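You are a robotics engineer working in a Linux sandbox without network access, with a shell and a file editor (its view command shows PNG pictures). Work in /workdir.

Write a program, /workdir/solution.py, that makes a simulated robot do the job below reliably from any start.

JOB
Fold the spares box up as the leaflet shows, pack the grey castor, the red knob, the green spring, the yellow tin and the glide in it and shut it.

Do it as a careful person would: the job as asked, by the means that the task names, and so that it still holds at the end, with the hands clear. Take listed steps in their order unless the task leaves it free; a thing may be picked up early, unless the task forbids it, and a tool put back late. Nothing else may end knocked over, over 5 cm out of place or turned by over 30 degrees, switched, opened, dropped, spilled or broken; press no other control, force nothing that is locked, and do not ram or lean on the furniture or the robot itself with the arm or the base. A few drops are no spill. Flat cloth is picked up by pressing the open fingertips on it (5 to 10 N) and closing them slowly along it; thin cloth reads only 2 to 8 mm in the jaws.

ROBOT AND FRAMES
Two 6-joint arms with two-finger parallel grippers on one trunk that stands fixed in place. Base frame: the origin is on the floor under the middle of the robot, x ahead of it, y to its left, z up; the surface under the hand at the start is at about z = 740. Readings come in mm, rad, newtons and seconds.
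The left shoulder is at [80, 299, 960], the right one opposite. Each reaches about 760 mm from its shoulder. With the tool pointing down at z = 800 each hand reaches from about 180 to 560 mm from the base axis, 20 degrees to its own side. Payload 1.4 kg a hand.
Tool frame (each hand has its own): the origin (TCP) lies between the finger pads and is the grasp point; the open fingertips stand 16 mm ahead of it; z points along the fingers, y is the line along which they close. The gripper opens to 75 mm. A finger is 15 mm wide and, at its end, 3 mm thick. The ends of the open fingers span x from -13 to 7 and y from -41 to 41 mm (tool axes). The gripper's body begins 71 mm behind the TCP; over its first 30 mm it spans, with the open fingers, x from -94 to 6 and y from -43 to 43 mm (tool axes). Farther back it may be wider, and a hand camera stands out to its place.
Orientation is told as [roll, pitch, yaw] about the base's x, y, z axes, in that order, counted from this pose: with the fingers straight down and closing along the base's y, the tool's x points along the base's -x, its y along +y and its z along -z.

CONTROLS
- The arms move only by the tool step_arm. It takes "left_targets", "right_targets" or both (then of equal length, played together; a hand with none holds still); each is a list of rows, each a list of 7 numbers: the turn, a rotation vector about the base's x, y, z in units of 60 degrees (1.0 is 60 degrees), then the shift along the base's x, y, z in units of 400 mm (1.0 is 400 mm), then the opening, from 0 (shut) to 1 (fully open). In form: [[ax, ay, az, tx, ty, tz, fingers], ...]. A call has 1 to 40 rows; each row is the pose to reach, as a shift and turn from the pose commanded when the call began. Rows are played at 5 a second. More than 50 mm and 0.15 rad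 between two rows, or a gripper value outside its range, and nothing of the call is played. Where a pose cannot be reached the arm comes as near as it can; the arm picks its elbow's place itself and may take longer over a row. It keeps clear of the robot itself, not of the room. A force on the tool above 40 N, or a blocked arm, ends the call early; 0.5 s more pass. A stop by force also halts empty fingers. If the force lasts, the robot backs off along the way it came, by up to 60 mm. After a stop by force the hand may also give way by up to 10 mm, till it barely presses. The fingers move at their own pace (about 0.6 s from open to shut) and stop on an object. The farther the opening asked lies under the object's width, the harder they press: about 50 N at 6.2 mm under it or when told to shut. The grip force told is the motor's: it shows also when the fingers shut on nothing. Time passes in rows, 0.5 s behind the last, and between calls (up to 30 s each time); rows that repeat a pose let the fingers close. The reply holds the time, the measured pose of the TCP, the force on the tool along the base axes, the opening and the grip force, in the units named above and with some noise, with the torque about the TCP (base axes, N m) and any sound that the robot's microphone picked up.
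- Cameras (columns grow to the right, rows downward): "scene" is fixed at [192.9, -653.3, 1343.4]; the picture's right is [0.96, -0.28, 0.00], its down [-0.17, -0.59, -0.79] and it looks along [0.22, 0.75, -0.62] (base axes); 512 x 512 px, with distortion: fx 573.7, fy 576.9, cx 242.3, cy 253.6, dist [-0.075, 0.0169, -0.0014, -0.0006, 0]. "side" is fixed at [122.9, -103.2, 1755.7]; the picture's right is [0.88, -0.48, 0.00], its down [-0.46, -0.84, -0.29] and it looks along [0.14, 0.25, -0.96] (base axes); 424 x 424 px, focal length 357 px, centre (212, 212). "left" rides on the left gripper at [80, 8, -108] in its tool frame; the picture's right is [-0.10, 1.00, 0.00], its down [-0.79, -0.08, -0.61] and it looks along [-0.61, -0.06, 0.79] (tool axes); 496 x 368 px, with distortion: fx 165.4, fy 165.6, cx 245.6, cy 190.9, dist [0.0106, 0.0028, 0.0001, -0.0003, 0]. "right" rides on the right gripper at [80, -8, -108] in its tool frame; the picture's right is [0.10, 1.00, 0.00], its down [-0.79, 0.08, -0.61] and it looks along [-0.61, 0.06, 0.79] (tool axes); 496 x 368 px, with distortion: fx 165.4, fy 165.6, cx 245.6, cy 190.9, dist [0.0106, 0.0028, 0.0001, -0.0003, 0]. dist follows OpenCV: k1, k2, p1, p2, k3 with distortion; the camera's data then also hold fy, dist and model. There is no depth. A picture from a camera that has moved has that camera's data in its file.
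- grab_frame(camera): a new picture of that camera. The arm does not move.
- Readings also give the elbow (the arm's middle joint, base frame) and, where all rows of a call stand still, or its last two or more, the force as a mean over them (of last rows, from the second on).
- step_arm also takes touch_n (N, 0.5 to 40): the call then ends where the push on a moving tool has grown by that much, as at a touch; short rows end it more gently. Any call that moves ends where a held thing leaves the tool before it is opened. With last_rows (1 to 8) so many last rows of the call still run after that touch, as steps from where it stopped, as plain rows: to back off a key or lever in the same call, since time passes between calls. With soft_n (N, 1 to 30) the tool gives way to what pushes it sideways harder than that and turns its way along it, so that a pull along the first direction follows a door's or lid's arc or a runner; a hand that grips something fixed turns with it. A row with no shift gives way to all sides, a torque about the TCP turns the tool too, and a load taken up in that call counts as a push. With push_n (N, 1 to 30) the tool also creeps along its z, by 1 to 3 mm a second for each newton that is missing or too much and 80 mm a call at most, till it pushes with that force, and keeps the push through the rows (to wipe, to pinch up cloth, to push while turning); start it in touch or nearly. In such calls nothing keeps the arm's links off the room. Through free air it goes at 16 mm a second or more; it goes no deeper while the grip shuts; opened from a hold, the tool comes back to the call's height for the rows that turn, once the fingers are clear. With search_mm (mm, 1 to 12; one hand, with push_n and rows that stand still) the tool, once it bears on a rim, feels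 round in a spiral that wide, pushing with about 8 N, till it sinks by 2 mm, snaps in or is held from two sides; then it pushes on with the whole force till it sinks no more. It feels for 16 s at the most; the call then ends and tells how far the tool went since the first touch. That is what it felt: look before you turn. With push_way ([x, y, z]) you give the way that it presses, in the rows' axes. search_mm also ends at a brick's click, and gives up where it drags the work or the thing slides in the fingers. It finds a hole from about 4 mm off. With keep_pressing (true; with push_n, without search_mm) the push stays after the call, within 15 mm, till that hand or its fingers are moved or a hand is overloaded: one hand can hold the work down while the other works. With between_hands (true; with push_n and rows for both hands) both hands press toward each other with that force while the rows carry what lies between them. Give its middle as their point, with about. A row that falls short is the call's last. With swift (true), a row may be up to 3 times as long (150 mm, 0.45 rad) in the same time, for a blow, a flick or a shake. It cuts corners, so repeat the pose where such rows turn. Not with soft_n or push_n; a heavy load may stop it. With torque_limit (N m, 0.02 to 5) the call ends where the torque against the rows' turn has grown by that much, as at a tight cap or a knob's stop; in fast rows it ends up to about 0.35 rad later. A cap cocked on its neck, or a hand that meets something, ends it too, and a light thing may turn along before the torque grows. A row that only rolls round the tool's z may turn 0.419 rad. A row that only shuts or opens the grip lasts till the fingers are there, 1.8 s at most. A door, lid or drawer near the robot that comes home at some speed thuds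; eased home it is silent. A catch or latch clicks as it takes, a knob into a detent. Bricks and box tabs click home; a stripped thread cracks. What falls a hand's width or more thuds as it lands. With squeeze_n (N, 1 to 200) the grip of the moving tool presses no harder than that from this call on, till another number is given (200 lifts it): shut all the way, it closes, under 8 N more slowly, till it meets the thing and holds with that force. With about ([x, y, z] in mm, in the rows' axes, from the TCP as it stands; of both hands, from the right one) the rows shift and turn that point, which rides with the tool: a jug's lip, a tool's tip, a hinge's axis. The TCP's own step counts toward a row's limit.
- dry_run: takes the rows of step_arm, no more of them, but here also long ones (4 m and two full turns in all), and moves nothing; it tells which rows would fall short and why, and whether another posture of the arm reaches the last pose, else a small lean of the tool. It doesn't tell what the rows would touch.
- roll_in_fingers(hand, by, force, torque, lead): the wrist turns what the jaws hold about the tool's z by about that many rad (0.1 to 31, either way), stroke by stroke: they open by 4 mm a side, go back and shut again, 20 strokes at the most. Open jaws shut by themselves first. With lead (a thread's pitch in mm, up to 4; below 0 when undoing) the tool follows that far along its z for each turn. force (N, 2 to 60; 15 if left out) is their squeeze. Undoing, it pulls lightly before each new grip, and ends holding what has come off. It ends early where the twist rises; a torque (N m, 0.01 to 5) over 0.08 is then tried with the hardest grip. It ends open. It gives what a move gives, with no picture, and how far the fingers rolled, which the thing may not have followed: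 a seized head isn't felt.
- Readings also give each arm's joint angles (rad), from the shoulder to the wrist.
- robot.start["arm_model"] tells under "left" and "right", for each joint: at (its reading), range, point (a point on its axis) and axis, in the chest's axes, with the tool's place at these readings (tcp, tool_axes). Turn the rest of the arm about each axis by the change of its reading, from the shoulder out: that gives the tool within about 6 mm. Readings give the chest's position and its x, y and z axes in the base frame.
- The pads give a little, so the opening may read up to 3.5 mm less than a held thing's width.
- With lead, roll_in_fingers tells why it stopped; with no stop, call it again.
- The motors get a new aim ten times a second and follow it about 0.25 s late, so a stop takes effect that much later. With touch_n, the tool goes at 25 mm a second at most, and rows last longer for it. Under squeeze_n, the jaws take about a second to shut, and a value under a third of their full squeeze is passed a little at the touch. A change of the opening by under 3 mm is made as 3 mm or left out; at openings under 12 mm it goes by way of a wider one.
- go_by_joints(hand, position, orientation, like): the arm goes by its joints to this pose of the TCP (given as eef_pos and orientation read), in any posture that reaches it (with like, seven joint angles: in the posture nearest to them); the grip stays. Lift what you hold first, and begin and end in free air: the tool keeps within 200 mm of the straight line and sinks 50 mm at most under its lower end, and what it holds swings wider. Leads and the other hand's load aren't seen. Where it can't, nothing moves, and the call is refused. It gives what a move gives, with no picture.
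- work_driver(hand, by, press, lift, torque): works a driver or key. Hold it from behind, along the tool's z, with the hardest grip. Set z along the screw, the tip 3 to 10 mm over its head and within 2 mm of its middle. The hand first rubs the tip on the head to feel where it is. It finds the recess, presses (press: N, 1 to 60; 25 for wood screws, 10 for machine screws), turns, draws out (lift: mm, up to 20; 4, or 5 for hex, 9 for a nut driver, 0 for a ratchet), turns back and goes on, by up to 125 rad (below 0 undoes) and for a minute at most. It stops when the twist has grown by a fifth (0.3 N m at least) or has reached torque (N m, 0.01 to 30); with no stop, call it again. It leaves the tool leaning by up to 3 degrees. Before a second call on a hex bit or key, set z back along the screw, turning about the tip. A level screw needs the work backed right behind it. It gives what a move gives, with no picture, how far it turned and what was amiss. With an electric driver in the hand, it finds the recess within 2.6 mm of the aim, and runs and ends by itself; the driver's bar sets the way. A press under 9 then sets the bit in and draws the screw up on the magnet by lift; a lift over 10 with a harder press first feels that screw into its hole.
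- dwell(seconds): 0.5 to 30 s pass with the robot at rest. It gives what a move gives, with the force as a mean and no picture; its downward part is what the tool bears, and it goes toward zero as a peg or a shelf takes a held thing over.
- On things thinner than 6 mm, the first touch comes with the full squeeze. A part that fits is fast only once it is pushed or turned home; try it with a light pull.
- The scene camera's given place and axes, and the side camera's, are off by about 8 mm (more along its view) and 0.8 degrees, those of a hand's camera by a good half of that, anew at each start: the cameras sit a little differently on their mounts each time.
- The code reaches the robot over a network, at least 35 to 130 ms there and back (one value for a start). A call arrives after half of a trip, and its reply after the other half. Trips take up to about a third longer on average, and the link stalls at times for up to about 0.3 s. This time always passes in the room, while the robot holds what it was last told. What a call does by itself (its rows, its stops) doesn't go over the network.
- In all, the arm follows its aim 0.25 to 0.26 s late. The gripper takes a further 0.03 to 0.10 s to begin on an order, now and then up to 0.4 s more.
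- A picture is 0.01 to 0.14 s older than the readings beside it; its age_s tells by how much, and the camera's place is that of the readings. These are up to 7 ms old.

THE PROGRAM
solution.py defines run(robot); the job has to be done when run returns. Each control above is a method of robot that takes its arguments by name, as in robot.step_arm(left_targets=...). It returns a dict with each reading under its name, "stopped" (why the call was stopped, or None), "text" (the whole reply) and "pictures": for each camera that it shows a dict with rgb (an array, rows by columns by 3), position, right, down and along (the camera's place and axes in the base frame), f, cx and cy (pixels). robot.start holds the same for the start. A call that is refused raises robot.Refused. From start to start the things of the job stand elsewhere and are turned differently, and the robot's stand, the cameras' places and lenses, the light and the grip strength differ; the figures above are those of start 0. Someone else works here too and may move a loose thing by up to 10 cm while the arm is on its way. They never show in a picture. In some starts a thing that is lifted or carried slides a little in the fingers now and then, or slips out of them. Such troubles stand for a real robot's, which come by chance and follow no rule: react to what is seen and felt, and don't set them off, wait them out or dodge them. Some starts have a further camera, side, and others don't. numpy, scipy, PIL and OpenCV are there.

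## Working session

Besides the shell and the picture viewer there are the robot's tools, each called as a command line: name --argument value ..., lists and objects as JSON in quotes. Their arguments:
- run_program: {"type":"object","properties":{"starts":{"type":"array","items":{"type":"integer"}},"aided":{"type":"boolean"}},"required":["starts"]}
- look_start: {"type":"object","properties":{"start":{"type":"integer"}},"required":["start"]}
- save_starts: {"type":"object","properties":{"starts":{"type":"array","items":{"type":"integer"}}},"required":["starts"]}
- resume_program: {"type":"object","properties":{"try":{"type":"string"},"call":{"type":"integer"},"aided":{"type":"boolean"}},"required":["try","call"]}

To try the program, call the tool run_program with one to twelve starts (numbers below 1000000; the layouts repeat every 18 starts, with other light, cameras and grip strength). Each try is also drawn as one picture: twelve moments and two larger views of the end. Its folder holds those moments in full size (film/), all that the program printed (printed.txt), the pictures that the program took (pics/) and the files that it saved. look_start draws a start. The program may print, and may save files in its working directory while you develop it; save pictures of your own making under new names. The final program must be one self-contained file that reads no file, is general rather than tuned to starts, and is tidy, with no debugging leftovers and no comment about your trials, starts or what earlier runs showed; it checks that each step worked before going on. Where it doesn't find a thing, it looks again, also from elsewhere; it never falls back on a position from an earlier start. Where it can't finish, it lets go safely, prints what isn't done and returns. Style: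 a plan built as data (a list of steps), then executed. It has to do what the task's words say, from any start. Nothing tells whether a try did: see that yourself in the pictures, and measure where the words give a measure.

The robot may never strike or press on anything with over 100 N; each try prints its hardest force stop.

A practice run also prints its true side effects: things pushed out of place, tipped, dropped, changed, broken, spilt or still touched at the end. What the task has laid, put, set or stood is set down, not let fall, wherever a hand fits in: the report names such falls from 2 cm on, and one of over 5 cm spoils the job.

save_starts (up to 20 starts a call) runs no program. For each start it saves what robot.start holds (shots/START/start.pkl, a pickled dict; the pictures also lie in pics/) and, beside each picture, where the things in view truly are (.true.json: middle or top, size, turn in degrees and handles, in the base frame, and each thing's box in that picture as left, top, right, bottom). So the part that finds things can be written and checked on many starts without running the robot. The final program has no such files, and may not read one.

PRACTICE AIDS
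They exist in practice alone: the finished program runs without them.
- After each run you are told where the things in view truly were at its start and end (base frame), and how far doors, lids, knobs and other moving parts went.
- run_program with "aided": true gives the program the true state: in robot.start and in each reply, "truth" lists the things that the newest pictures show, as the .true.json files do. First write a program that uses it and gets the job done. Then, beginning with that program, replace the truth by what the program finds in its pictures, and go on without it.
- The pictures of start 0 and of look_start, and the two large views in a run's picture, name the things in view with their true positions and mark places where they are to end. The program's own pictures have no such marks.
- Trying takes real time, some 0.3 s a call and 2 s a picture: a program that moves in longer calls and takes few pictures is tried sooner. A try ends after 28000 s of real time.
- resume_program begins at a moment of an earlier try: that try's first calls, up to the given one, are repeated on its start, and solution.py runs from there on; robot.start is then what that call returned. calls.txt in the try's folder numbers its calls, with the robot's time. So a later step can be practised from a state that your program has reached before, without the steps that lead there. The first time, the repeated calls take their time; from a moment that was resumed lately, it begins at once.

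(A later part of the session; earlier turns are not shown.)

```bash
cd /workdir; diff -r /tmp/src_bak8 src -x __pycache__ | head -300
```

```text
diff -r -x __pycache__ /tmp/src_bak8/b_arm.py src/b_arm.py
87c87
<         self.opening, self.aim = OPEN, self.told
---
>         self.opening, self.aim, self.settled = OPEN, self.told, np.inf
103,106c103,107
<         """In free air the readings tell where the robot's aim is, which a stop may have left elsewhere."""
<         aim = chain(self.side, joints_of(self.side, self.told) + DRAG * self.heading)[2]
<         if not self.push.any() and self.load is None and np.max(np.divide(gap(aim, self.aim), (5, 0.02))) > 1:
<             self.aim = aim
---
>         """A stop may leave the robot's aim elsewhere than thought; the next readings in free air tell where."""
>         if self.settled < 4 and self.load is None and not self.push.any():
>             self.settled += 1
>             aim = chain(self.side, joints_of(self.side, self.told) + DRAG * self.heading)[2]
>             self.aim = blend(self.aim, aim, 1 / self.settled)
diff -r -x __pycache__ /tmp/src_bak8/d_plan.py src/d_plan.py
100a101,102
>             if stop or arm.name in shorts:
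>                 arm.settled = 0
diff -r -x __pycache__ /tmp/src_bak8/e_find.py src/e_find.py
7c7
< LIKENESS = 0.45  # the least match at which a spare counts as seen
---
> LIKENESS, LIKENESS_IN_BOX = 0.45, 0.28  # the least match at which a spare counts as seen
9c9
< TABLE_GREY, CARD_BROWN = (1, 1, 1), (1.2, 0.98, 0.74)
---
> TABLE_GREY, CARD_BROWN = (1, 1, 1), (0.65, 0.52, 0.35)
130c130
<         """How well, and at which pose, the part fits a picture within `reach` of a place."""
---
>         """How well (1 is just enough), and at which pose, the part fits a picture within `reach` of a place."""
151c151,152
<             fits.append((score[i, j] + 2 * fine, (score[i, j] + fine) / 2, pose))
---
>             likeness = (score[i, j] + fine) / 2 / (LIKENESS_IN_BOX if floor else LIKENESS)
>             fits.append((score[i, j] + 2 * fine, likeness, pose))
161c162
<     return {'grey castor': Spare(castor, [(0, 1, 22), (24, 15.5, 8), (43, 15.5, 7)], 18, 44, 360, (-20, 0, 20, 40, 60)),
---
>     return {'grey castor': Spare(castor, [(0, 1, 22), (24, 15.5, 8), (43, 15.5, 7)], 18, 44, 360, (-20, 0, 20)),
229c230
<             if score > LIKENESS and name not in found and all(gap(pose, other)[0] > 25 for other in found.values()):
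---
>             if score > 1 and name not in found and all(gap(pose, other)[0] > 25 for other in found.values()):
255c256,257
<         self.seek(list(self.spares), lenses)
---
>         if missing := self.seek(list(self.spares), lenses):
>             raise Trouble('not found: ' + ', '.join(missing))
257a260
>         """Find spares in these pictures, or else from other places; returns those that were not found."""
261,262c264,265
<             if missing := self.find_spares(lenses + more, self.find_spares(more, missing)):
<                 raise Trouble('not found: ' + ', '.join(missing))
---
>             missing = self.find_spares(lenses + more, self.find_spares(more, missing))
>         return missing
diff -r -x __pycache__ /tmp/src_bak8/e_move.py src/e_move.py
321c321
<         for reach in (20, 120):
---
>         for reach in (20,) if self.in_box(name) else (20, 120):
324c324
<             if score > LIKENESS and all(gap(pose, other)[0] > 22 for other in others):
---
>             if score > 1 and all(gap(pose, other)[0] > 22 for other in others):
379c379
<         if not -8 < arm.width - self.spares[name].width < 14:
---
>         if not 0.6 * self.spares[name].width < arm.width < self.spares[name].width + 14:
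423,424c423
<                 self.carry(name, *self.places_in_box(name, reach, step), slack)
<                 return self.packed.append(name)
---
>                 return self.sight(self.carry(name, *self.places_in_box(name, reach, step), slack), name)
432a432,437
>         """Whether a spare lies within the walls of the box."""
>         x, y, _ = apply(inverse(self.belief.box()), self.spares[name].pose[:3, 3])
>         return self.belief.folds()['front'] > 80 and abs(x) < 90 and abs(y) < 70
> 
>     def under_lid(self, name):
>         """Whether a spare lies where it does not keep wings or flap from coming down."""
435c440,441
<         return (np.minimum(centres - INSIDE[0], INSIDE[1] + [0, 10] - centres).min(1) - spare.balls[:, 2]).min() > -6
---
>         room = np.minimum(centres - INSIDE[0], INSIDE[1] + [0, 10] - centres).min(1) - spare.balls[:, 2]
>         return self.in_box(name) and room.min() > -8
diff -r -x __pycache__ /tmp/src_bak8/h_job.py src/h_job.py
131c131
<         if name not in self.packed:
---
>         if not self.under_lid(name):
132a133,134
>         if self.under_lid(name):
>             self.packed.append(name)
189c191
<         """Look for the spare that was last handled or missed."""
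---
>         """Look for the spare that was last handled or missed; one that was let go in the box may be hidden there."""
192,194c194,195
<         self.seek([self.handled], lenses)
<         if self.angle('front') > 80 and self.in_box(self.handled):
<             self.packed.append(self.handled)
---
>         if self.seek([self.handled], lenses) and not self.in_box(self.handled):
>             raise Trouble(f'the {self.handled} is not found')
```

```bash
cd /workdir; cat src/a_base.py src/b_arm.py
```

```text
"""Folds the spares box as its leaflet shows, packs the five spares and shuts it.

Lengths are mm, forces N, angles of creases degrees. The box frame has its origin on the table
under the middle of the base, x towards a side wall and y towards the lid.
"""
import contextlib
import copy
import functools
import itertools
import re
from dataclasses import dataclass, field, replace

import cv2
import numpy as np
from scipy.sparse.csgraph import dijkstra
from scipy.spatial.transform import Rotation

TABLE = 740.0
UP = np.array([0.0, 0.0, 1.0])
rad = np.radians


class Trouble(Exception):
    """A step did not go as planned."""


class NoRoom(Trouble):
    """No way was found for the hands to do something."""


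# ---------------------------------------------------------------- geometry

def spin(axis, angle):
    """Rotation(s) about the x (0), y (1) or z (2) axis."""
    c, s = np.cos(angle), np.sin(angle)
    i, j = (axis + 1) % 3, (axis + 2) % 3
    R = np.zeros(np.shape(angle) + (3, 3))
    R[..., axis, axis] = 1
    R[..., i, i], R[..., i, j], R[..., j, i], R[..., j, j] = c, -s, s, c
    return R


def turn(vector):
    return cv2.Rodrigues(np.array(vector, float))[0]


def rotvec(R):
    return Rotation.from_matrix(R).as_rotvec()


def vec(x, y, z):
    return np.stack(np.broadcast_arrays(x, y, z), -1).astype(float)


def times(R, v):
    v = np.asarray(v, float)
    return v @ R.T if R.ndim == 2 else (R @ v[..., None])[..., 0]


def rigid(R=np.eye(3), p=(0, 0, 0)):
    T = np.zeros(np.broadcast_shapes(R.shape[:-2], np.shape(p)[:-1]) + (4, 4))
    T[..., :3, :3], T[..., :3, 3], T[..., 3, 3] = R, p, 1
    return T


def shift(x, y, z):
    return rigid(p=vec(x, y, z))


def apply(T, points):
    return times(T[..., :3, :3], points) + T[..., :3, 3]


def inverse(T):
    R = np.swapaxes(T[..., :3, :3], -1, -2)
    return rigid(R, -times(R, T[..., :3, 3]))


def nudge(x):
    return rigid(turn(x[3:6]), x[:3])


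def gap(A, B):
    """Distance and angle between two poses."""
    return np.linalg.norm(B[:3, 3] - A[:3, 3]), np.linalg.norm(rotvec(B[:3, :3] @ A[:3, :3].T))


def blend(A, B, u):
    R = turn(u * rotvec(B[:3, :3] @ A[:3, :3].T)) @ A[:3, :3]
    return rigid(R, A[:3, 3] + u * (B[:3, 3] - A[:3, 3]))


def flat_pose(x, y, yaw):
    return rigid(spin(2, yaw), vec(x, y, TABLE))


def moved(planes, T):
    """The planes (outward normal, offset) of a convex solid after a rigid motion."""
    normals = planes[:, :3] @ T[:3, :3].T
    return np.hstack([normals, planes[:, 3:] + normals @ T[:3, 3:]])


def beyond(points, planes):
    """For each plane, how far the points lie outside it."""
    planes = planes.astype(points.dtype)
    return (planes[:, :3] @ points.reshape(-1, 3).T - planes[:, 3:]).reshape(len(planes), *points.shape[:-1])


def solid_distance(points, planes):
    return beyond(points, planes).max(0)


def capped(vector, length):
    return vector / max(np.linalg.norm(vector) / length, 1)


def grid(*axes):
    return np.array(list(itertools.product(*axes)), float)


# ---------------------------------------------------------------- the blank

HALF = 1.5   # half the thickness of the card
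WALL = 53.0  # from the crease at a wall's foot to the one at its top


@dataclass
class Panel:
    """A convex piece of card; it lies `way` from its crease, which is `offset` from the origin."""
    parent: str
    way: tuple
    offset: float
    corners: np.ndarray

    def __post_init__(self):
        V = np.array(self.corners, float)
        if np.sum(V[:, 0] * np.roll(V[:, 1], -1) - V[:, 1] * np.roll(V[:, 0], -1)) < 0:
            V = V[::-1]
        self.corners = V
        sides = np.roll(V, -1, 0) - V
        lengths = np.hypot(*sides.T)
        sides = sides / lengths[:, None]
        normals = vec(sides[:, 1], -sides[:, 0], 0)
        self.planes = np.vstack([[0, 0, 1, HALF], [0, 0, -1, HALF],
                                 np.c_[normals, np.sum(normals[:, :2] * V, 1)]])
        self.edge_points = np.array([[*(a + d * t), z, *d, 0] for a, d, n in zip(V, sides, lengths)
                                     for t in np.arange(min(5, n / 2), n - 1, 6) for z in (HALF, -HALF)])
        self.width = (V @ self.way).max() - self.offset
        self.length = np.ptp(V @ self.way[::-1])


def make_panels():
    def band(x0, y0, x1, y1):
        return [(x0, y0), (x1, y1), (-x1, y1), (-x0, y0)]

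    panels = {'base': Panel('', (0, 0), 0, band(96.6, -76.5, 96.6, 76.5)),
              'front': Panel('base', (0, -1), 76.5, band(96.6, -76.5, 96.6, -129.5)),
              'top': Panel('front', (0, -1), 129.5, band(93.8, -129.5, 93.8, -136.6)),
              'inner': Panel('top', (0, -1), 136.6, band(93.8, -136.6, 90.9, -189.2)),
              'back': Panel('base', (0, 1), 76.5, band(96.6, 76.5, 96.6, 129.5)),
              'lid': Panel('back', (0, 1), 129.5, band(92.9, 129.5, 92.9, 273.4)),
              'flap': Panel('lid', (0, 1), 272.5, band(87.2, 273.4, 75.4, 317.2))}
    tab = np.array([(36, -189.2), (36, -192.1), (68, -192.1), (68, -189.2)])
    side = np.array([(96.6, -73.3), (149.8, -73.3), (149.8, 73.3), (96.6, 73.3)])
    ear = np.array([(99.5, 73.3), (147.9, 73.3), (147.9, 113.9), (138, 133.7), (99.5, 133.7)])
    wing = np.array([(92.9, 135.5), (107, 141.3), (122, 157.7), (137, 185.3), (137, 248.7), (92.9, 266.2)])
    for s, name in ((1, 'right '), (-1, 'left ')):
        panels[name + 'tab'] = Panel('inner', (0, -1), 189.2, tab * [s, 1])
        panels[name + 'side'] = Panel('base', (s, 0), 96.6, side * [s, 1])
        panels[name + 'back ear'] = Panel(name + 'side', (0, 1), 73.3, ear * [s, 1])
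        panels[name + 'front ear'] = Panel(name + 'side', (0, -1), 73.3, ear * [s, -1])
        panels[name + 'wing'] = Panel('lid', (s, 0), 92, wing * [s, 1])
    return panels


PANELS = make_panels()
CREASES = [name for name in PANELS if name != 'base' and not name.endswith('tab')]
SIDES, WINGS = ('right side', 'left side'), ('right wing', 'left wing')
FRONT_EARS, BACK_EARS = ('right front ear', 'left front ear'), ('right back ear', 'left back ear')
EARS = BACK_EARS + FRONT_EARS
FRONT = ('front', 'top', 'inner')


def panel_frames(folds):
    """For each panel, the map from the flat blank (z = 0 in mid card) to the box frame."""
    frames = {'base': shift(0, 0, HALF)}
    for name, panel in list(PANELS.items())[1:]:
        x, y = panel.way
        hinge = vec(x, y, 0) * panel.offset
        R = turn(vec(y, -x, 0) * rad(folds.get(name, 0.0)))
        frames[name] = frames[panel.parent] @ rigid(R, hinge - R @ hinge)
    return frames


def crease_frame(name):
    """On the flat blank: origin on the panel's crease, x along the panel, z up."""
    x = vec(*PANELS[name].way, 0)
    return rigid(np.c_[x, np.cross(UP, x), UP], x * PANELS[name].offset)


def rest_after(fold):
    """The angle that a crease springs back to."""
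    return max(0.0, 0.59 * (fold - 15.5), fold - 69)


def crease_moment(name, angle, rest):
    """N mm to hold a crease, which now rests at `rest`, at this angle."""
    farthest = min(max(rest, 0) / 0.59 + 15.5, max(rest, 0) + 69)
    share = np.clip((angle - rest) / (farthest - rest), 0, 1)
    ears = np.interp(angle, [130, 150], [0, 230]) if name.endswith('side') else 0  # their roots meet the walls
    share *= 0.5 if name in ('top', 'inner') else 1
    return PANELS[name].length * (1.5 + 0.0116 * max(angle, farthest)) * share + ears


def card_distance(points, name, frame):
    """Distance of points from a panel."""
    out = np.maximum(beyond(points, moved(PANELS[name].planes, frame)), 0)
    return np.sqrt((out[0] + out[1]) ** 2 + out[2:].max(0) ** 2)
from a_base import *
# ---------------------------------------------------------------- the arms

DOWN = np.diag([-1.0, 1.0, -1.0])
LOWEST = np.array([-2.583, -1.536, 0.38, -1.536, 0.035, -2.059])
HIGHEST = np.array([3.019, 2.059, 3.054, 1.536, 3.107, 2.059])
STIFFNESS = np.array([75, 72, 75, 21, 18, 15.0])      # N m / rad of the servos
DRAG = np.array([3.5, 10, 7, 5, 6, 6]) * 1e-3         # rad by which friction makes a joint trail
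FLEX = np.array([1, 1.2, 0.5, 5, 7, 3]) * 1e-3        # rad / N m that the encoders do not see
PLAY = np.array([2.6, 0.6, 0, 0, 1, 0.7]) * 1e-3      # rad of backlash
LINK_WEIGHTS = np.array([0, 1.4, 1, 0.45, 0.4, 0.75]) * 9.81
TIP = np.array([0, 0, 16.0])
OPEN = 75.0


def chain(side, q):
    """Points on the six joint axes, the axes, and the tool's pose. side: 1 left, -1 right."""
    q = np.moveaxis(q, -1, 0)
    A0 = spin(2, q[0])
    A1 = A0 @ spin(1, q[1])
    A2 = A1 @ spin(1, q[2] - np.pi / 2)
    A3 = A2 @ spin(1, q[3] - np.pi / 2)
    A4 = A3 @ spin(0, np.pi / 2 - q[4])
    A5 = A4 @ spin(2, -q[5])
    steps = [0 * A0[..., 0] + [60, -300, 960], A0 @ [20, 0, 0], A1 @ [0, 0, 264], A2 @ [245, 0, 60],
             A3 @ [0, 0, -74], 0 * A0[..., 0], A5 @ [-44, 0, -166.3]]
    mirror = np.array([1, -side, 1])
    points = np.cumsum(np.stack(steps, -2), -2) * mirror
    axes = np.stack([A0[..., 2], A0[..., 1], A0[..., 1], A0[..., 1], -A3[..., 0], -A4[..., 2]], -2)
    R = A5 @ DOWN * np.outer(mirror, mirror)
    return points[..., :6, :], axes * mirror * -side, rigid(R, points[..., 6, :])


def joints_of(side, T):
    """Joint angles for tool pose(s); beyond its reach the elbow comes out over-stretched."""
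    mirror = np.array([1, -side, 1])
    M = T[..., :3, :3] * np.outer(mirror, mirror) @ DOWN
    wrist = T[..., :3, 3] * mirror + M @ [44, 0, 166.3] - [60, -300, 960]
    q0 = np.arctan2(wrist[..., 1], wrist[..., 0])
    N = spin(2, -q0) @ M
    pitch = np.arctan2(N[..., 0, 2], N[..., 2, 2])
    out = np.hypot(wrist[..., 0], wrist[..., 1]) - 20 + 74 * np.sin(pitch)
    up = wrist[..., 2] + 74 * np.cos(pitch)
    upper, fore = 264.0, np.hypot(245, 60)
    cosine = (out ** 2 + up ** 2 - upper ** 2 - fore ** 2) / (2 * upper * fore)
    bend = np.arccos(np.clip(cosine, -1, 1))
    q1 = np.arctan2(out, up) - np.arctan2(fore * np.sin(bend), upper + fore * np.cos(bend))
    q2 = bend + np.arctan2(60, 245) - np.maximum(cosine - 1, 0)
    return np.stack([q0, q1, q2, pitch - q1 - q2 + np.pi, np.arccos(np.clip(-N[..., 1, 2], -1, 1)),
                     -np.arctan2(N[..., 1, 0], N[..., 1, 1])], -1)


def joint_room(q):
    return np.minimum(q - LOWEST, HIGHEST - q).min(-1)


def hand(yaw, lean_x=0.0, lean_y=0.0):
    """Tool orientation: fingers down, turned by yaw, then their tips swung towards +x and +y."""
    return spin(1, -rad(lean_x)) @ spin(0, rad(lean_y)) @ spin(2, rad(yaw)) @ DOWN


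def place(R, point, at=TIP):
    """The tool pose with orientation R that has the tool's point `at` at `point`."""
    return rigid(R, np.asarray(point, float) - times(R, at))


def rows_to(A, B):
    """The poses of the fewest rows that lead from one pose to another."""
    distance, angle = gap(A, B)
    n = int(max(distance / 48, angle / 0.145)) + 1
    return [blend(A, B, k / n) for k in range(1, n + 1)]


class Arm:
    """Turns true poses and wanted forces into rows for a soft arm with calibration errors.

    The calibration holds six joint offsets, the camera's mount and the pose of the arm's foot.
    """

    def __init__(self, name, reply, calibration):
        self.name, self.side = name, 1 if name == 'left' else -1
        self.calibration = calibration
        self.heading = np.zeros(6)
        self.at, self.load, self.bulk, self.mishaps = TIP, None, 0.0, []
        self.home = place(hand(15 * self.side), [290, 400 * self.side, 930])
        self.read(reply)
        self.opening, self.aim, self.settled = OPEN, self.told, np.inf
        self.restart()

    def read(self, reply):
        R = Rotation.from_euler('xyz', reply[self.name + '_orientation']).as_matrix() @ DOWN
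        self.told = rigid(R, reply[self.name + '_eef_pos'])
        self.force = np.array(reply[self.name + '_force'], float)
        self.width = float(reply[self.name + '_width'])

    def restart(self):
        """Drop the queued rows and plan on from where the tool is."""
        self.rows, self.push, self.last_row = [], np.zeros(6), self.aim
        self.plan = self.pose()
        self.q = self.joints(self.plan)

    def settle(self):
        """A stop may leave the robot's aim elsewhere than thought; the next readings in free air tell where."""
        if self.settled < 4 and self.load is None and not self.push.any():
            self.settled += 1
            aim = chain(self.side, joints_of(self.side, self.told) + DRAG * self.heading)[2]
            self.aim = blend(self.aim, aim, 1 / self.settled)

    def foot(self, calibration):
        centre = np.array([60, 300 * self.side, 960.0])
        R = turn(calibration[15:18])
        return rigid(R, centre + calibration[12:15] - R @ centre)

    def joints(self, T):
        return joints_of(self.side, inverse(self.foot(self.calibration)) @ T)

    def yielding(self, q, push, at):
        """What the joints give unseen under weight and push, and the torques of the push."""
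        P, Z, T = chain(self.side, q)
        lever = apply(T, at)[..., None, :] - P
        torque = np.sum(np.cross(Z, lever) * push[..., None, :3] + Z * push[..., None, 3:], -1) * 1e-3
        centres = (P + P[..., [0, 2, 3, 4, 4, 5], :]) / 2
        centres[..., 5, :] += 70 * Z[..., 5, :]
        carried = np.triu(np.ones((6, 6))) * LINK_WEIGHTS
        moment = carried @ centres - P * carried.sum(1)[:, None]
        weight = (moment[..., 0] * Z[..., 1] - moment[..., 1] * Z[..., 0]) * 1e-3
        return FLEX * (weight - torque) - PLAY * np.clip(self.heading + torque / 0.3, -1, 1), torque

    def aim_joints(self, q, push, at):
        give, torque = self.yielding(q, push, at)
        return q - self.calibration[:6] - give + torque / STIFFNESS

    def softness(self, T, at=TIP):
        """The matrix of how far (mm / N) a point of the tool gives way."""
        P, Z, tool = chain(self.side, self.joints(T))
        speed = np.cross(Z, apply(tool, at)[..., None, :] - P)
        return np.swapaxes(speed, -1, -2) @ (speed / STIFFNESS[:, None]) * 1e-3

    def firmest(self, T, at=TIP):
        """The hardest press downwards that does not take the aim so far off that the arm counts as blocked."""
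        return np.minimum(19, 88 / np.linalg.norm(self.softness(T, at)[..., 2], axis=-1))

    def bent_joints(self):
        q = joints_of(self.side, self.told)
        return q + self.yielding(q, self.push, self.at)[0]

    def pose(self, calibration=None, bent=None):
        """Where the tool truly is."""
        calibration = self.calibration if calibration is None else calibration
        bent = self.bent_joints() if bent is None else bent
        return self.foot(calibration) @ chain(self.side, bent + calibration[:6])[2]

    def lag(self):
        return apply(self.plan, self.at) - apply(self.pose(), self.at)

    def force_for(self, offset):
        """The force by which the aim has to change to move the tool's point so far, rather too little than too much."""
        return np.linalg.solve(self.softness(self.plan, self.at) + 0.3 * np.eye(3), offset)

    def add(self, q, push):
        self.heading = np.clip(self.heading + 3 * (q - self.q) / DRAG, -1, 1)
        aim = self.aim_joints(q, push, self.at) + DRAG * self.heading
        T = chain(self.side, np.clip(aim, LOWEST - 0.025, HIGHEST + 0.025))[2]
        self.rows += [(row, self.opening) for row in rows_to(self.last_row, T)]
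        self.last_row, self.q = T, q

    def go(self, T, push=(), opening=None, at=None, step=30.0):
        """Queue a straight move of the tool's point `at`, ending with this force and torque there."""
        push = np.r_[push, np.zeros(6 - len(push))]
        self.opening = self.opening if opening is None else opening
        self.at = self.at if at is None else at
        point = rigid(p=self.at)
        distance, angle = gap(self.plan @ point, T @ point)
        n = int(max(distance / step, angle / 0.12, np.linalg.norm((push - self.push)[:3]) / 4.5)) + 1
        for u in np.arange(1, n + 1) / n:
            pose = blend(self.plan @ point, T @ point, u) @ inverse(point)
            self.add(self.joints(pose), self.push + u * (push - self.push))
        self.plan, self.push = T, push
        return self

    def swing(self, path):
        """Queue a free move through these joint angles."""
        self.push = np.zeros(6)
        for q in path:
            self.add(q, self.push)
        self.plan = self.foot(self.calibration) @ chain(self.side, self.q)[2]
        return self

    def wait(self, rows=1, opening=None):
        self.opening = self.opening if opening is None else opening
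        self.rows += [(self.last_row, self.opening)] * rows
        return self

    def targets(self):
        return [[*rotvec(T[:3, :3] @ self.aim[:3, :3].T) / rad(60), *(T[:3, 3] - self.aim[:3, 3]) / 400, opening / OPEN]
                for T, opening in self.rows[:40]]

    def played(self, count, short=(0, 0)):
        """Take rows off the queue, the last of which fell short by this distance and angle."""
        before, last = [self.aim, *[T for T, _ in self.rows]][count - 1:count + 1]
        self.aim = blend(last, before, min(1, np.max(np.divide(short, np.maximum(gap(before, last), (1, 0.02))))))
        self.rows = self.rows[count:]

    def rise(self, height):
        return self.go(self.plan).go(shift(0, 0, height) @ self.plan)


def beads(a, b, n):
    return np.linspace(a, b, n)


def finger_beads():
    """Spheres (x, y, z, radius) that fill one shut finger, from its tip up."""
    rows = []
    for depth, n in ((2, 2), (11, 3), (23, 4), (38, 5), (56, 5), (74, 5)):
        taper = np.interp(np.linspace(0, 1, n), [0, 0.35, 1], [0.3 if depth > 30 else 0.12, 0.28, 0.12])
        radius = (3.5 + depth * taper) / 2
        x = np.linspace(7 - radius[0], -8 - 1.08 * depth + radius[-1], n)
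        rows.append(np.c_[x, radius, np.full(n, 16 - depth), radius])
    return np.vstack(rows)


FINGER = finger_beads()
BODY = np.vstack([beads((-10, -29, -86, 23), (-76, -26, -86, 23), 3), beads((-10, 29, -86, 23), (-76, 26, -86, 23), 3),
                  beads((-44, 0, -115, 33), (-44, 0, -175, 33), 3), beads((10, 0, -125, 14), (86, 0, -116, 20), 4)])
HAND = 2 * len(FINGER) + len(BODY)
TIP_BEADS = np.flatnonzero(np.tile(FINGER[:, 2] > 0, 2))
PAD_BEADS = np.flatnonzero(np.tile(FINGER[:, 2] > -45, 2))
RADII = np.r_[FINGER[:, 3], FINGER[:, 3], BODY[:, 3], [36] * 2, [38] * 5, [42, 48, 52], [50, 46, 44, 44]]


def arm_beads(side, q, opening):
    """Centres of the spheres (RADII) that fill fingers, hand, wrist and arm."""
    P, Z, T = chain(side, q)
    finger = FINGER[:, :3] + vec(0, np.asarray(opening)[..., None] / 2, 0)
    tool = np.concatenate([finger, finger * [1, -1, 1], np.broadcast_to(BODY[:, :3], finger.shape[:-2] + (len(BODY), 3))], -2)
    shoulder, elbow, fore, wrist = (P[..., k:k + 1, :] for k in (1, 2, 3, 4))
    forward = Z[..., 4:5, :] * side
    return np.concatenate([tool @ np.swapaxes(T[..., :3, :3], -1, -2) + T[..., None, :3, 3],
                           wrist + forward * [[45], [70]], wrist + (fore - wrist) * [[0.55], [1]],
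                           fore + (elbow - fore) * np.linspace(0.15, 1, 6)[:, None],
                           elbow + (shoulder - elbow) * np.linspace(0.18, 0.72, 4)[:, None]], -2)
```

```bash
cd /workdir; cat src/c_sight.py src/d_plan.py
```

```text
from b_arm import *
# ---------------------------------------------------------------- seeing the card

MOUNT = {'left': rigid(turn([-0.4967, -0.5469, 1.6024]), [79.8, 7.7, -107.7]),
         'right': rigid(turn([-0.5342, -0.4843, 1.4156]), [79.8, -7.7, -107.7])}
OPEN_TIPS = np.array([[6, -40, 16.5], [6, 40, 16.5]])


class Lens:
    """A picture with its camera model."""

    def __init__(self, picture, gains, arm):
        self.arm, self.bent, self.hidden = arm, None, None
        self.image = (picture['rgb'] * gains).astype(np.float32)
        self.size = np.array(self.image.shape[1::-1])
        self.focal = np.array([picture['f'], picture.get('fy', picture['f'])])
        self.centre = np.array([picture['cx'], picture['cy']])
        self.dist = np.array(picture.get('dist', np.zeros(5)), float)
        U, _, V = np.linalg.svd(np.c_[picture['right'], picture['down'], picture['along']])
        self.pose = rigid(U @ V, picture['position'])

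    def warp(self, n):
        x, y = n[..., 0], n[..., 1]
        r = np.minimum(x * x + y * y, 6.0)
        k1, k2, p1, p2, k3 = self.dist
        gain = 1 + r * (k1 + r * (k2 + r * k3))
        return np.stack([x * gain + 2 * p1 * x * y + p2 * (r + 2 * x * x),
                         y * gain + p1 * (r + 2 * y * y) + 2 * p2 * x * y], -1)

    def pixels(self, points):
        return self.warp(points[..., :2] / np.maximum(points[..., 2:], 1.0)) * self.focal + self.centre

    def rays(self, pixels):
        n = warped = (np.asarray(pixels, float) - self.centre) / self.focal
        for _ in range(5):
            n = n + warped - self.warp(n)
        return vec(n[..., 0], n[..., 1], 1)

    def shows(self, points, border=6):
        pixels = self.pixels(points)
        inside = (pixels > border).all(-1) & (pixels < self.size - 1 - border).all(-1)
        return (points[..., 2] > 25) & inside & (sample(self.hidden, pixels) < 0.01)

    def hide(self, centres, radii, solid):
        """Mark the part of the picture that these spheres and this convex solid cover."""
        pixels = np.stack(np.meshgrid(*[np.arange(1.5, n, 4) for n in self.size]), -1)
        rays, centres = self.rays(pixels).reshape(-1, 3), apply(inverse(self.pose), centres)
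        distance = np.linalg.norm(centres, axis=1)
        radii, apart = radii + 2 + 0.03 * distance, distance > radii + 32
        covered = rays @ centres[apart].T > np.outer(np.linalg.norm(rays, axis=1), np.sqrt((distance ** 2 - radii ** 2)[apart]))
        covered = covered.any(1) | (hit(moved(solid, inverse(self.pose)), rays) < np.inf)
        self.hidden = cv2.resize(np.float32(covered.reshape(pixels.shape[:2])), tuple(self.size))


def white_balance(picture):
    """Gains that take out a hand camera's colour cast, judged by the gripper's grey body."""
    grey = picture['rgb'][290:360, 200:300].mean((0, 1))
    return np.array([1.035, 1.02, 0.965]) * grey.mean() / grey


def sample(image, pixels):
    flat = pixels.astype(np.float32).reshape(len(pixels), -1, 2)
    values = cv2.remap(image, flat[..., 0], flat[..., 1], cv2.INTER_LINEAR, borderMode=cv2.BORDER_REPLICATE)
    return values.reshape(pixels.shape[:-1] + image.shape[2:])


def warmth(rgb):
    return (rgb[..., 0] - rgb[..., 2]) / (rgb[..., 0] + rgb[..., 2] + 10)


def hit(planes, rays):
    """Depth at which rays from the origin enter a convex solid."""
    slope = planes[:, :3] @ rays.T
    t = planes[:, 3:] / np.where(abs(slope) < 1e-9, 1e-9, slope)
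    enter, leave = np.where(slope < 0, t, -np.inf).max(0), np.where(slope >= 0, t, np.inf).min(0)
    return np.where((enter < leave) & (enter > 0), enter, np.inf)


def cast(frames, rays):
    """Depth of the first panel on each ray; frames map the panels to the camera."""
    return np.min([hit(moved(PANELS[name].planes, T), rays) for name, T in frames.items()], 0)


EDGE_POINTS = np.vstack([panel.edge_points for panel in PANELS.values()])
EDGE_OWNER = np.repeat(np.arange(len(PANELS)), [len(panel.edge_points) for panel in PANELS.values()])


def edge_points(frames, index=slice(None), ahead=0.0):
    T = np.array(list(frames.values()))[EDGE_OWNER[index]]
    return apply(T, EDGE_POINTS[index, :3] + ahead * EDGE_POINTS[index, 3:])


def silhouette(lens, frames, every=1):
    """The edge points on the card's outline in a picture: their numbers, pixels and outward normals."""
    points = edge_points(frames)
    pixels = lens.pixels(points)
    along = lens.pixels(edge_points(frames, ahead=1.0)) - pixels
    length = np.hypot(*along.T)
    index = np.flatnonzero(lens.shows(points) & (length * points[:, 2] / lens.focal[0] > 0.25))[::every]
    pixels, normals = pixels[index], along[index, ::-1] * [1, -1] / length[index, None]
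    card = np.array([cast(frames, lens.rays(pixels + normals * k)) < np.inf for k in (-5, -2.5, -0.15, 0.15, 2.5, 5)])
    outward, inward = card[:3].all(0) & ~card[3:].any(0), card[3:].all(0) & ~card[:3].any(0)
    normals[inward] *= -1
    keep = outward | inward
    return index[keep], pixels[keep], normals[keep]


def find_edges(image, pixels, normals, span):
    """How far along each normal the card ends against the table, and whether it was seen to."""
    span = span[:, None]
    reach = np.ceil(span.max())
    k = np.arange(-reach - 3, reach + 4.0)
    lines = pixels[:, None] + normals[:, None] * k[:, None]
    colour = np.mean([sample(image, lines + normals[:, None, ::-1] * [-j, j]) for j in (-1.2, 0, 1.2)], 0)
    u = colour[..., 0] - colour[..., 2]
    fall = (u[:, :-4] + 1.5 * u[:, 1:-3] - 1.5 * u[:, 3:-1] - u[:, 4:]) / 2.5
    inner, outer, here, k = colour[:, :-6], colour[:, 6:], fall[:, 1:-1], k[3:-3]
    good = ((here >= fall[:, :-2]) & (here > fall[:, 2:]) & (here > 12) & (abs(k) <= span) & (warmth(inner) > 0.09)
            & (warmth(outer) < np.minimum(warmth(inner) - 0.12, 0.08)))
    score = good * np.minimum(here, 45) * np.exp(-0.7 * (k / span) ** 2)
    best = score.argmax(1)
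    a, b, c = (fall[np.arange(len(pixels)), best + j] for j in range(3))
    return k[best] + np.clip(0.5 * (a - c) / np.minimum(a - 2 * b + c, -1e-6), -0.5, 0.5), score.max(1) > 0


def find_fingertip(grey, pixel, r=14):
    """The pixel of the dark fingertip near this one, if it stands against an even background."""
    u, v = pixel.astype(int)
    patch = grey[v - r:v + r + 8, u - r:u + r + 1]
    light, dark = np.median(patch[:r // 2]), np.percentile(patch[-8:], 15)
    if light < 1.5 * dark + 10:
        return None
    count, labels = cv2.connectedComponents((patch < (light + dark) / 2).astype(np.uint8))
    finger = (labels == np.bincount(labels[-1], minlength=count)[1:].argmax() + 1).astype(np.uint8)
    top = np.flatnonzero(finger.any(1))[0]
    near = cv2.dilate(finger, np.ones((5, 5)))
    ring = (cv2.dilate(near, np.ones((5, 5))) > near)[:top + 8]
    core = cv2.erode(finger, np.ones((3, 3)))[top + 4:top + 9] > 0
    if not 4 < top < len(patch) - 9 or not core.any():
        return None
    around = patch[:top + 8][ring]
    light = np.median(around)
    if around.std() > 0.08 * light:
        return None
    cover = np.clip((light - patch) / (light - np.median(patch[top + 4:top + 9][core])), 0, 1) * near
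    widths = cover.sum(1)
    row = np.interp(2.0, np.maximum.accumulate(widths[:top + 6]), np.arange(top + 6))
    middles = cover @ np.arange(2 * r + 1) / np.maximum(widths, 1e-6)
    return np.array([u - r + np.interp(row + np.arange(2, 6), np.arange(len(patch)), middles).mean(), v - r + row])


def slopes(function, x, index):
    """Jacobian of a function with respect to some entries of x."""
    value = function(x)
    J = np.zeros((len(value), len(x)))
    for i in index:
        J[:, i] = (function(x + 1e-5 * (np.arange(len(x)) == i)) - value) / 1e-5
    return J


class Belief:
    """Kalman filter for the box's place, its creases, both arms' calibration and one picture's jitter."""

    PLACE = np.arange(3)
    FOLDS = np.arange(3, 3 + len(CREASES))
    ARM = {'left': FOLDS[-1] + 1 + np.arange(18), 'right': FOLDS[-1] + 19 + np.arange(18)}
    JITTER = FOLDS[-1] + 37 + np.arange(6)

    def __init__(self):
        self.x = np.zeros(self.JITTER[-1] + 1)
        self.P = np.eye(len(self.x)) * 0.2 ** 2
        self.tips = {name: ([], []) for name in self.ARM}
        for side, index in zip((1, -1), self.ARM.values()):
            self.expect(index, [0, -0.011, 0.012] + [0] * 9 + [2, 0, -2, 0, -0.014, 0],
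                        [0.01, 0.012, 0.015, 0.04, 0.03, 0.05, 4, 4, 5] + [0.008] * 3 + [3, 4, 4, 0.008, 0.008, 0.003])
            (points, axes, tool), tie = chain(side, np.array([0, 0.3, 1.5, 1.3, 1.57, 0])), np.eye(len(self.x))
            tie[np.ix_(index[12:15], index[3:6])] = np.cross(axes, points - tool[:3, 3])[3:].T  # the wrist errs about the TCP
            self.P = tie @ self.P @ tie.T

    def box(self, x=None):
        return flat_pose(*(self.x if x is None else x)[self.PLACE])

    def folds(self, x=None):
        return dict(zip(CREASES, (self.x if x is None else x)[self.FOLDS]))

    def expect(self, index, value, deviation):
        self.x[index] = value
        self.P[index, :] = self.P[:, index] = 0
        self.P[index, index] = np.square(deviation)

    def expect_folds(self, folds, deviation):
        self.expect(self.FOLDS[[CREASES.index(name) for name in folds]], list(folds.values()), deviation)

    def loosen(self, mm):
        """Allow for the box having been nudged, and its bent creases with it."""
        bent = self.FOLDS[abs(self.x[self.FOLDS]) > 3]
        self.P[self.PLACE, self.PLACE] += np.square([mm, mm, mm / 120])
        self.P[bent, bent] = np.maximum(self.P[bent, bent], min(0.4 * mm, 4) ** 2)

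    def camera(self, lens, x):
        arm, calibration = lens.arm, x[self.ARM[lens.arm.name]]
        return arm.pose(calibration, lens.bent) @ MOUNT[arm.name] @ nudge(calibration[6:12]) @ nudge(x[self.JITTER])

    def see_fingertips(self, lens):
        """Correct a camera's mount by the open fingertips, where an earlier picture shows them alike."""
        index = self.ARM[lens.arm.name][6:12]
        for tip, sightings in zip(OPEN_TIPS, self.tips[lens.arm.name]):
            def pixel(x):
                return lens.pixels(apply(inverse(MOUNT[lens.arm.name] @ nudge(x[index])), tip))

            seen = find_fingertip(lens.image.mean(2), pixel(0 * self.x))
            if seen is None:
                continue
            sightings.append(seen)
            J, error = slopes(pixel, self.x, index), seen - pixel(self.x)
            S = J @ self.P @ J.T + 0.25 * np.eye(2)
            if error @ np.linalg.solve(S, error) < 14 and any(np.linalg.norm(seen - old) < 1 for old in sightings[:-1]):
                gain = self.P @ J.T @ np.linalg.inv(S)
                self.x, self.P = self.x + gain @ error, self.P - gain @ S @ gain.T

    def see_card(self, lens):
        """Fit the card's outline to a picture; returns the share of it that was found, and the camera's pose."""
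        self.expect(self.JITTER, 0, [0.7] * 3 + [0.002] * 3)
        x, C, W, share = self.x.copy(), self.P, np.linalg.inv(self.P), 0.8

        def view(x):
            return inverse(self.camera(lens, x)) @ self.box(x)

        for round_ in range(7):
            V, frames = view(x), panel_frames(self.folds(x))
            index, pixels, normals = silhouette(lens, {name: V @ T for name, T in frames.items()})
            if len(index) < 8:
                break

            def across(V, points):
                return np.sum(lens.pixels(apply(V, points)) * normals, 1)

            points = edge_points(frames, index)
            J = (slopes(lambda x: across(view(x), points), x, np.r_[self.PLACE, self.ARM[lens.arm.name], self.JITTER])
                 + slopes(lambda x: across(V, edge_points(panel_frames(self.folds(x)), index)), x, self.FOLDS))
            doubt = np.maximum(np.sum(J @ self.P * J, 1) * 0.36 ** round_, np.sum(J @ C * J, 1))
            span = np.clip(2.5 * np.sqrt(doubt), 3, 28)
            offset, found = find_edges(lens.image, pixels, normals, span)
            J, offset, span, change = J[found], offset[found], span[found], np.zeros(len(x))
            for k in (2, 3, 5):
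                scale = np.maximum(span / k, 0.6)
                weight = 0.2 / scale ** 2 / (1 + ((offset - J @ change) / scale) ** 2) ** 1.5
                H = W + J.T @ (J * weight[:, None])
                change = np.linalg.solve(H, J.T @ (weight * offset) - W @ (x - self.x))
            x, C = x + change, np.linalg.inv(H)
            tolerance = np.maximum(1.2, 1.8 * lens.focal[0] / apply(V, points[found])[:, 2])
            share = (np.sum(abs(offset - J @ change) < tolerance) + 8) / (len(index) + 10)
        self.x, self.P, pose = x, (C + C.T) / 2, self.camera(lens, x)
        self.x[self.JITTER] = 0
        return share, pose

    def fitted(self, lenses):
        """A copy fitted to these pictures, loosened first if that helps: the share found, the copy, the cameras' poses."""
        fits = []
        for slack in (0, 8):
            belief = copy.deepcopy(self)
            belief.loosen(slack)
            shares, poses = zip(*map(belief.see_card, lenses))
            fits.append(((np.mean(shares) + min(shares)) / 2 - slack / 120, belief, poses))
            if fits[-1][0] > 0.75:
                break
        return max(fits, key=lambda fit: fit[0])
from c_sight import *
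# ---------------------------------------------------------------- choosing and making moves

SHELF = np.array([[1, 0, 0, 170], [0, 1, 0, 436], [0, -1, 0, 436], [0, 0, 1, 853], [0, 0, -1, -790.0]])
SHOULDER = 62  # radius of an arm's foot on the shelf
UNLIMITED = 200
SHORT_ROW = re.compile(r'(left|right) hand out of reach[^:]*: row (\d+)(?:.*?short by ([\d.]+) mm and ([\d.]+) rad)?')


@dataclass
class Move:
    """A waypoint of a stroke. Pose, push and point hold one entry for each option of the stroke."""
    pose: np.ndarray
    opening: float = 0.0
    force: np.ndarray = (0.0, 0.0, 0.0)
    torque: np.ndarray = (0.0, 0.0, 0.0)
    at: np.ndarray = (0.0, 0.0, 16.0)
    folds: dict = field(default_factory=dict)   # creases that the stroke has bent by then
    touches: tuple = ()                         # panels or spares that the pads may touch
    box: np.ndarray = None                      # where the stroke has dragged the box by then
    grip: float = 0.0                           # how far under `opening` the jaws are asked to go
    step: float = 30.0
    pause: int = 0
    cost: np.ndarray = 0.0                      # how little each option is liked

    def push(self):
        return np.concatenate(np.broadcast_arrays(self.force, self.torque), -1).astype(float)


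@dataclass
class Stroke:
    """The ways to do one thing: rows of options, and an arm's moves for such rows."""
    options: np.ndarray
    moves: callable
    mismatch: callable = None  # of a hold: how badly each row suits the working hand's option


def penalty(margin):
    return np.where(margin > 0, np.exp(-np.maximum(margin, 0)), np.inf)


def arm_gap(one, many):
    """Least distance of one arm's beads from each set of the other's."""
    one, many = (np.float32(points - [350, 0, 850]) for points in (one, many))
    square = (many * many).sum(-1)[..., None] + (one * one).sum(-1) - 2 * many @ one.T
    return (np.sqrt(np.maximum(square, 0)) - np.float32(RADII[:, None] + RADII)).min((1, 2))


class Hands:
    """Both arms, what is known of the table, and moves that keep clear of it."""

    def __init__(self, robot):
        self.robot, self.belief = robot, Belief()
        self.arms = [Arm(name, robot.start, self.belief.x[Belief.ARM[name]]) for name in ('left', 'right')]
        self.gains = {arm: white_balance(robot.start['pictures'][arm.name]) for arm in self.arms}
        self.spares, self.packed, self.obstacles, self.clicks = {}, [], [], 0
        self.sights = {arm: Lens(robot.start['pictures'][arm.name], 1, arm) for arm in self.arms}
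        for arm, lens in self.sights.items():
            lens.pose = arm.plan @ MOUNT[arm.name]
            lens.hide(self.shapes(arm, arm.q, 0)[0], RADII, SHELF)
            self.belief.see_fingertips(lens)

    def other(self, arm):
        return self.arms[arm is self.arms[0]]

    def call(self, control, **arguments):
        return getattr(self.robot, control)(**arguments)

    def play(self, **options):
        """Play the queued rows of both arms together, and go on past harmless hitches."""
        hitches = 0
        while any(arm.rows for arm in self.arms):
            trouble, harm = self.play_some(options)
            hitches += harm
            if hitches >= 1:
                for arm in self.arms:
                    arm.restart()
                raise Trouble(f'a move was cut short: {trouble}')

    def play_some(self, options):
        """One call of step_arm; returns what cut it short, if anything did, and how bad that is, from 0 to 1."""
        busy = [arm for arm in self.arms if arm.rows]
        for arm in busy:
            arm.rows[:1] = [(T, arm.rows[0][1]) for T in rows_to(arm.aim, arm.rows[0][0])]
        count = max(len(arm.rows) for arm in busy)
        try:
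            reply = self.call('step_arm', **{arm.name + '_targets': arm.wait(count - len(arm.rows)).targets() for arm in busy},
                              **options)
        except self.robot.Refused as refusal:
            return refusal, 1
        self.clicks += reply['text'].count('click')
        stop, shorts = reply['stopped'] or '', SHORT_ROW.findall(reply['text'])
        last = min(count, 40, *map(int, re.findall(r'in row (\d+)', stop)), *[int(short[1]) for short in shorts])
        shorts = {name: (float(mm or 30), float(angle or 0.1)) for name, _, mm, angle in shorts}
        for arm in self.arms:
            arm.read(reply)
            if stop:
                arm.aim, arm.rows = arm.told, arm.wait(1).rows[last - 1 if arm in busy else 0:]
            elif arm in busy:
                arm.played(last, shorts.get(arm.name, (0, 0)))
            if stop or arm.name in shorts:
                arm.settled = 0
        if stop:
            return stop, 0.25 if 'left the tool' in stop and not any(arm.load for arm in self.arms) else 1
        return 'out of reach', sum(0.05 + mm / 100 + angle for mm, angle in shorts.values())

    def level(self):
        """Let the arm with fewer queued rows wait for the other."""
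        for arm in self.arms:
            arm.wait(max(len(self.other(arm).rows) - len(arm.rows), 0))

    def picture(self, arm):
        lens = Lens(self.call('grab_frame', camera=arm.name)['pictures'][arm.name], self.gains[arm], arm)
        arm.told = lens.pose @ inverse(MOUNT[arm.name])
        arm.settle()
        lens.bent = arm.bent_joints()
        if arm.width > OPEN - 1:
            self.belief.see_fingertips(lens)
        lens.pose = self.belief.camera(lens, self.belief.x)
        bodies = [self.shapes(each, each.joints(each.pose()), each.width)[0] for each in self.arms]
        lens.hide(np.vstack(bodies), np.tile(RADII, 2), SHELF)
        return lens

    def adopt(self, lenses, share, belief, poses, least=0.45):
        """Take over a fit if it found enough of the card's outline; says whether it did."""
        if share >= least:
            self.belief = belief
            for lens, pose in zip(lenses, poses):
                lens.pose = pose
            for arm in self.arms:
                arm.calibration = belief.x[Belief.ARM[arm.name]]
        return share >= least

    def fit(self, lenses):
        return self.adopt(lenses, *self.belief.fitted(lenses))

    def look(self, arm):
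        """Correct the belief by a picture; only an outline that is nowhere near it is a trouble."""
        lens = self.picture(arm)
        fit = self.belief.fitted([lens])
        if not self.adopt([lens], *fit) and fit[0] < 0.3:
            raise Trouble('the box is not where it was')

    def shapes(self, arm, q, opening, push=np.zeros(6), at=TIP):
        """Beads of the arm as it stands, beads as its controller sees it, and the room left to its joints.

        A posture in which something has gone wrong counts as tight, so that the next try takes another.
        """
        aim, foot = arm.aim_joints(q, push, at), arm.foot(arm.calibration)
        driven = joints_of(arm.side, foot @ chain(arm.side, aim + arm.calibration[:6])[2])
        room = [joint_room(aim), joint_room(driven), *[0.01 + 0.4 * np.linalg.norm(q - bad, axis=-1) for bad in arm.mishaps]]
        return apply(foot, arm_beads(arm.side, q, opening)), arm_beads(arm.side, aim, opening), np.min(room, 0)

    def margins(self, shapes, folds={}, touches=(), box=None, bulk=0.0):
        """Clearances, each in units of what is comfortable; `bulk` is how far a load stands out from the fingertips."""
        real, aimed, room = shapes
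        tips, pads = np.zeros((2, len(RADII)), np.float32)
        tips[TIP_BEADS] = pads[PAD_BEADS] = 999
        radii = RADII + bulk * (tips > 0)
        card, things = np.full((2,) + real.shape[:-1], 999, np.float32)
        local = np.float32(apply(inverse(self.belief.box() if box is None else box), real))
        for name, frame in panel_frames(self.belief.folds() | folds).items():
            card = np.minimum(card, card_distance(local, name, frame) + pads * (name in touches))
        for name, spare in self.spares.items():
            if spare.pose is not None:
                things = np.minimum(things, spare.distance(real) + pads * (name in touches))
        for planes in self.obstacles:
            things = np.minimum(things, (solid_distance(real, planes) - RADII - 6) / 2 + RADII)
        body = np.minimum(solid_distance(real, SHELF), solid_distance(aimed, SHELF))
        body[..., :HAND] = np.minimum(body, np.hypot(aimed[..., 0] - 66, abs(aimed[..., 1]) - 300) - SHOULDER)[..., :HAND]
        clearances = [(card - 1, 5), (things - 1, 5), (real[..., 2] - TABLE + tips * (bulk == 0), 3), (body - 2, 5)]
        return np.stack([room / 0.06] + [(d - radii).min(-1) / unit for d, unit in clearances], -1)

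    def rate(self, arm, moves):
        """The options of a stroke that can be made: their numbers, their costs and their beads at each move."""
        count = max(len(move.pose) for move in moves)
        joints = [np.broadcast_to(arm.joints(move.pose), (count, 6)) for move in moves]
        keep = np.flatnonzero(joint_room(np.array(joints)).min(0) > -0.05)
        cost, shapes = np.zeros((len(keep), 5)), []
        for move, q in zip(moves, joints):
            if not len(keep):
                break
            push, at = np.broadcast_to(move.push(), (count, 6)), np.broadcast_to(move.at, (count, 3))
            shape = self.shapes(arm, q[keep], move.opening, push[keep], at[keep])
            cost = np.maximum(cost, penalty(self.margins(shape, move.folds, move.touches, move.box)))
            good = np.isfinite(cost).all(1)
            keep, cost, shapes = keep[good], cost[good], [s[:, good] for s in shapes + [np.array(shape[:2])]]
        return keep, cost.sum(1) + np.broadcast_to(sum(move.cost for move in moves), count)[keep], np.array(shapes)

    def present(self, arm):
        return self.shapes(arm, arm.q, arm.width, arm.push, arm.at)

    def choose(self, stroke, hold=None, arms=None):
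        """The least cost of a stroke, its arm and option, and the other arm's option for holding meanwhile."""
        best, choice = np.inf, None
        for arm in arms or self.arms:
            moves = stroke.moves(arm, stroke.options)
            keep, cost, shapes = self.rate(arm, moves)
            if not len(keep):
                continue
            if hold is None:
                if arms and self.other(arm).push.any():
                    beside = self.present(self.other(arm))
                    cost += penalty((np.min([arm_gap(beside[k], shape[k]) for shape in shapes for k in (0, 1)], 0) - 5) / 8)
                if cost.min() < best:
                    best, choice = cost.min(), (arm, stroke.options[keep[cost.argmin()]], None)
                continue
            holding = hold.moves(self.other(arm), hold.options)
            holding += [replace(holding[-1], folds=move.folds, cost=0) for move in moves if move.folds]
            held, held_cost, held_shapes = self.rate(self.other(arm), holding)
            for i in np.argsort(cost)[:200 * bool(len(held))]:
                total = cost[i] + held_cost + hold.mismatch(hold.options[held], stroke.options[keep[i]])
                crowding = np.zeros(len(held))
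                for shape in shapes[::-1, :, i]:
                    for k in (0, 1):
                        j = np.flatnonzero(total + crowding < best)
                        crowding[j] = np.maximum(crowding[j], penalty((arm_gap(shape[k], held_shapes[-1, k, j]) - 5) / 8))
                j = np.argmin(total + crowding)
                if total[j] + crowding[j] < best:
                    best, choice = total[j] + crowding[j], (arm, stroke.options[keep[i]], hold.options[held[j]])
        return best, choice

    def clearances(self, arm, q, opening):
        """The margins of an arm in free air, and last its margin from the other arm."""
        other = self.other(arm)
        beside, shapes = self.present(other), self.shapes(arm, q, opening)
        apart = np.minimum(arm_gap(beside[0], shapes[0]), arm_gap(beside[1], shapes[1]))
        return np.c_[self.margins(shapes, bulk=arm.bulk), (apart - (5 if other.push.any() else 25)) / 8]

    def route(self, arm, goal, opening):
        """The legs, in joint angles, of a free way to a pose, or None; the opening changes after the first leg."""
        margins = functools.partial(self.clearances, arm)

        def toll(q, room):
            height = chain(arm.side, q)[2][:, 2, 3] - TABLE
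            return 0.1 + np.exp(-np.clip(room / 3, -2, None)).sum(1) + height / 500 * (arm.load is not None)

        start, end = arm.joints(np.array([arm.plan, goal]))
        first, last = margins(start[None], arm.width)[0], margins(end[None], opening)[0]
        allowed = np.minimum(0, np.minimum(first, np.r_[last[:-1], 0]) - 0.3)
        spread = grid((230, 330, 450), np.array([0, 130, 260, 400]) * arm.side, (830, 900, 970))
        vias = [[arm.home], *[place(T[:3, :3], spread) for T in (arm.plan, goal)],
                *[shift([0, 0, 0, -60], np.array([0, 0, 80, 0]) * arm.side, [45, 110, 30, 30]) @ T for T in (arm.plan, goal)]]
        vias = np.vstack([(start + end) / 2, arm.joints(np.vstack(vias))])
        nodes = np.vstack([start, end, vias[(margins(vias, opening) >= allowed).all(1)]])
        rows = np.ceil(np.max(abs(nodes[:, None] - nodes) / [0.06, 0.07, 0.09, 0.11, 0.11, 0.13], -1) + 1e-6)
        tolls = toll(nodes, margins(nodes, opening))
        cost, legs = rows * np.minimum(tolls[:, None], tolls) + 0.2, {}
        cost[0, 1] = np.inf
        while True:
            before, way = dijkstra(cost, indices=0, return_predecessors=True)[1], [1]
            if before[1] < 0:
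                return None
            while way[0]:
                way.insert(0, before[way[0]])
            if all(leg in legs for leg in zip(way, way[1:])):
                return [legs[leg] for leg in zip(way, way[1:])]
            for i, j in zip(way, way[1:]):
                if (i, j) not in legs:
                    legs[i, j] = q = np.linspace(nodes[i], nodes[j], int(rows[i, j]) + 1)[1:]
                    room = margins(q, opening if i else arm.width)
                    cost[i, j] = toll(q, room).sum() + 0.2 if (room >= allowed).all() else np.inf

    def travel(self, arm, goal, opening=None, ask=True):
        """Queue a move through free air; the other arm makes way if it has to."""
        opening, other = arm.opening if opening is None else opening, self.other(arm)
        legs = self.route(arm, goal, opening)
        if legs is None and ask and not other.push.any():
            self.travel(other, other.home, ask=False)
            self.play()
            legs = self.route(arm, goal, opening)
        if legs is None:
            raise Trouble(f'no free way for the {arm.name} arm')
        arm.swing(legs[0])
        arm.opening = opening
        return arm.swing(np.vstack(legs[1:]))

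    def park(self, arm):
        if gap(arm.plan, arm.home)[0] > 25:
            self.travel(arm, arm.home)
            self.play()

    def follow(self, arm, moves, holder=None):
        """Queue a stroke; the hand that holds the work leans against its sideways push."""
        for move in moves:
            arm.go(move.pose, move.push(), max(move.opening - move.grip, 0), np.array(move.at), move.step)
            arm.wait(move.pause)
            if holder:
                holder.wait(max(0, len(arm.rows) - len(holder.rows) - 1))
                holder.go(holder.plan, np.r_[-0.45 * move.push()[:2], holder.push[2]])
```

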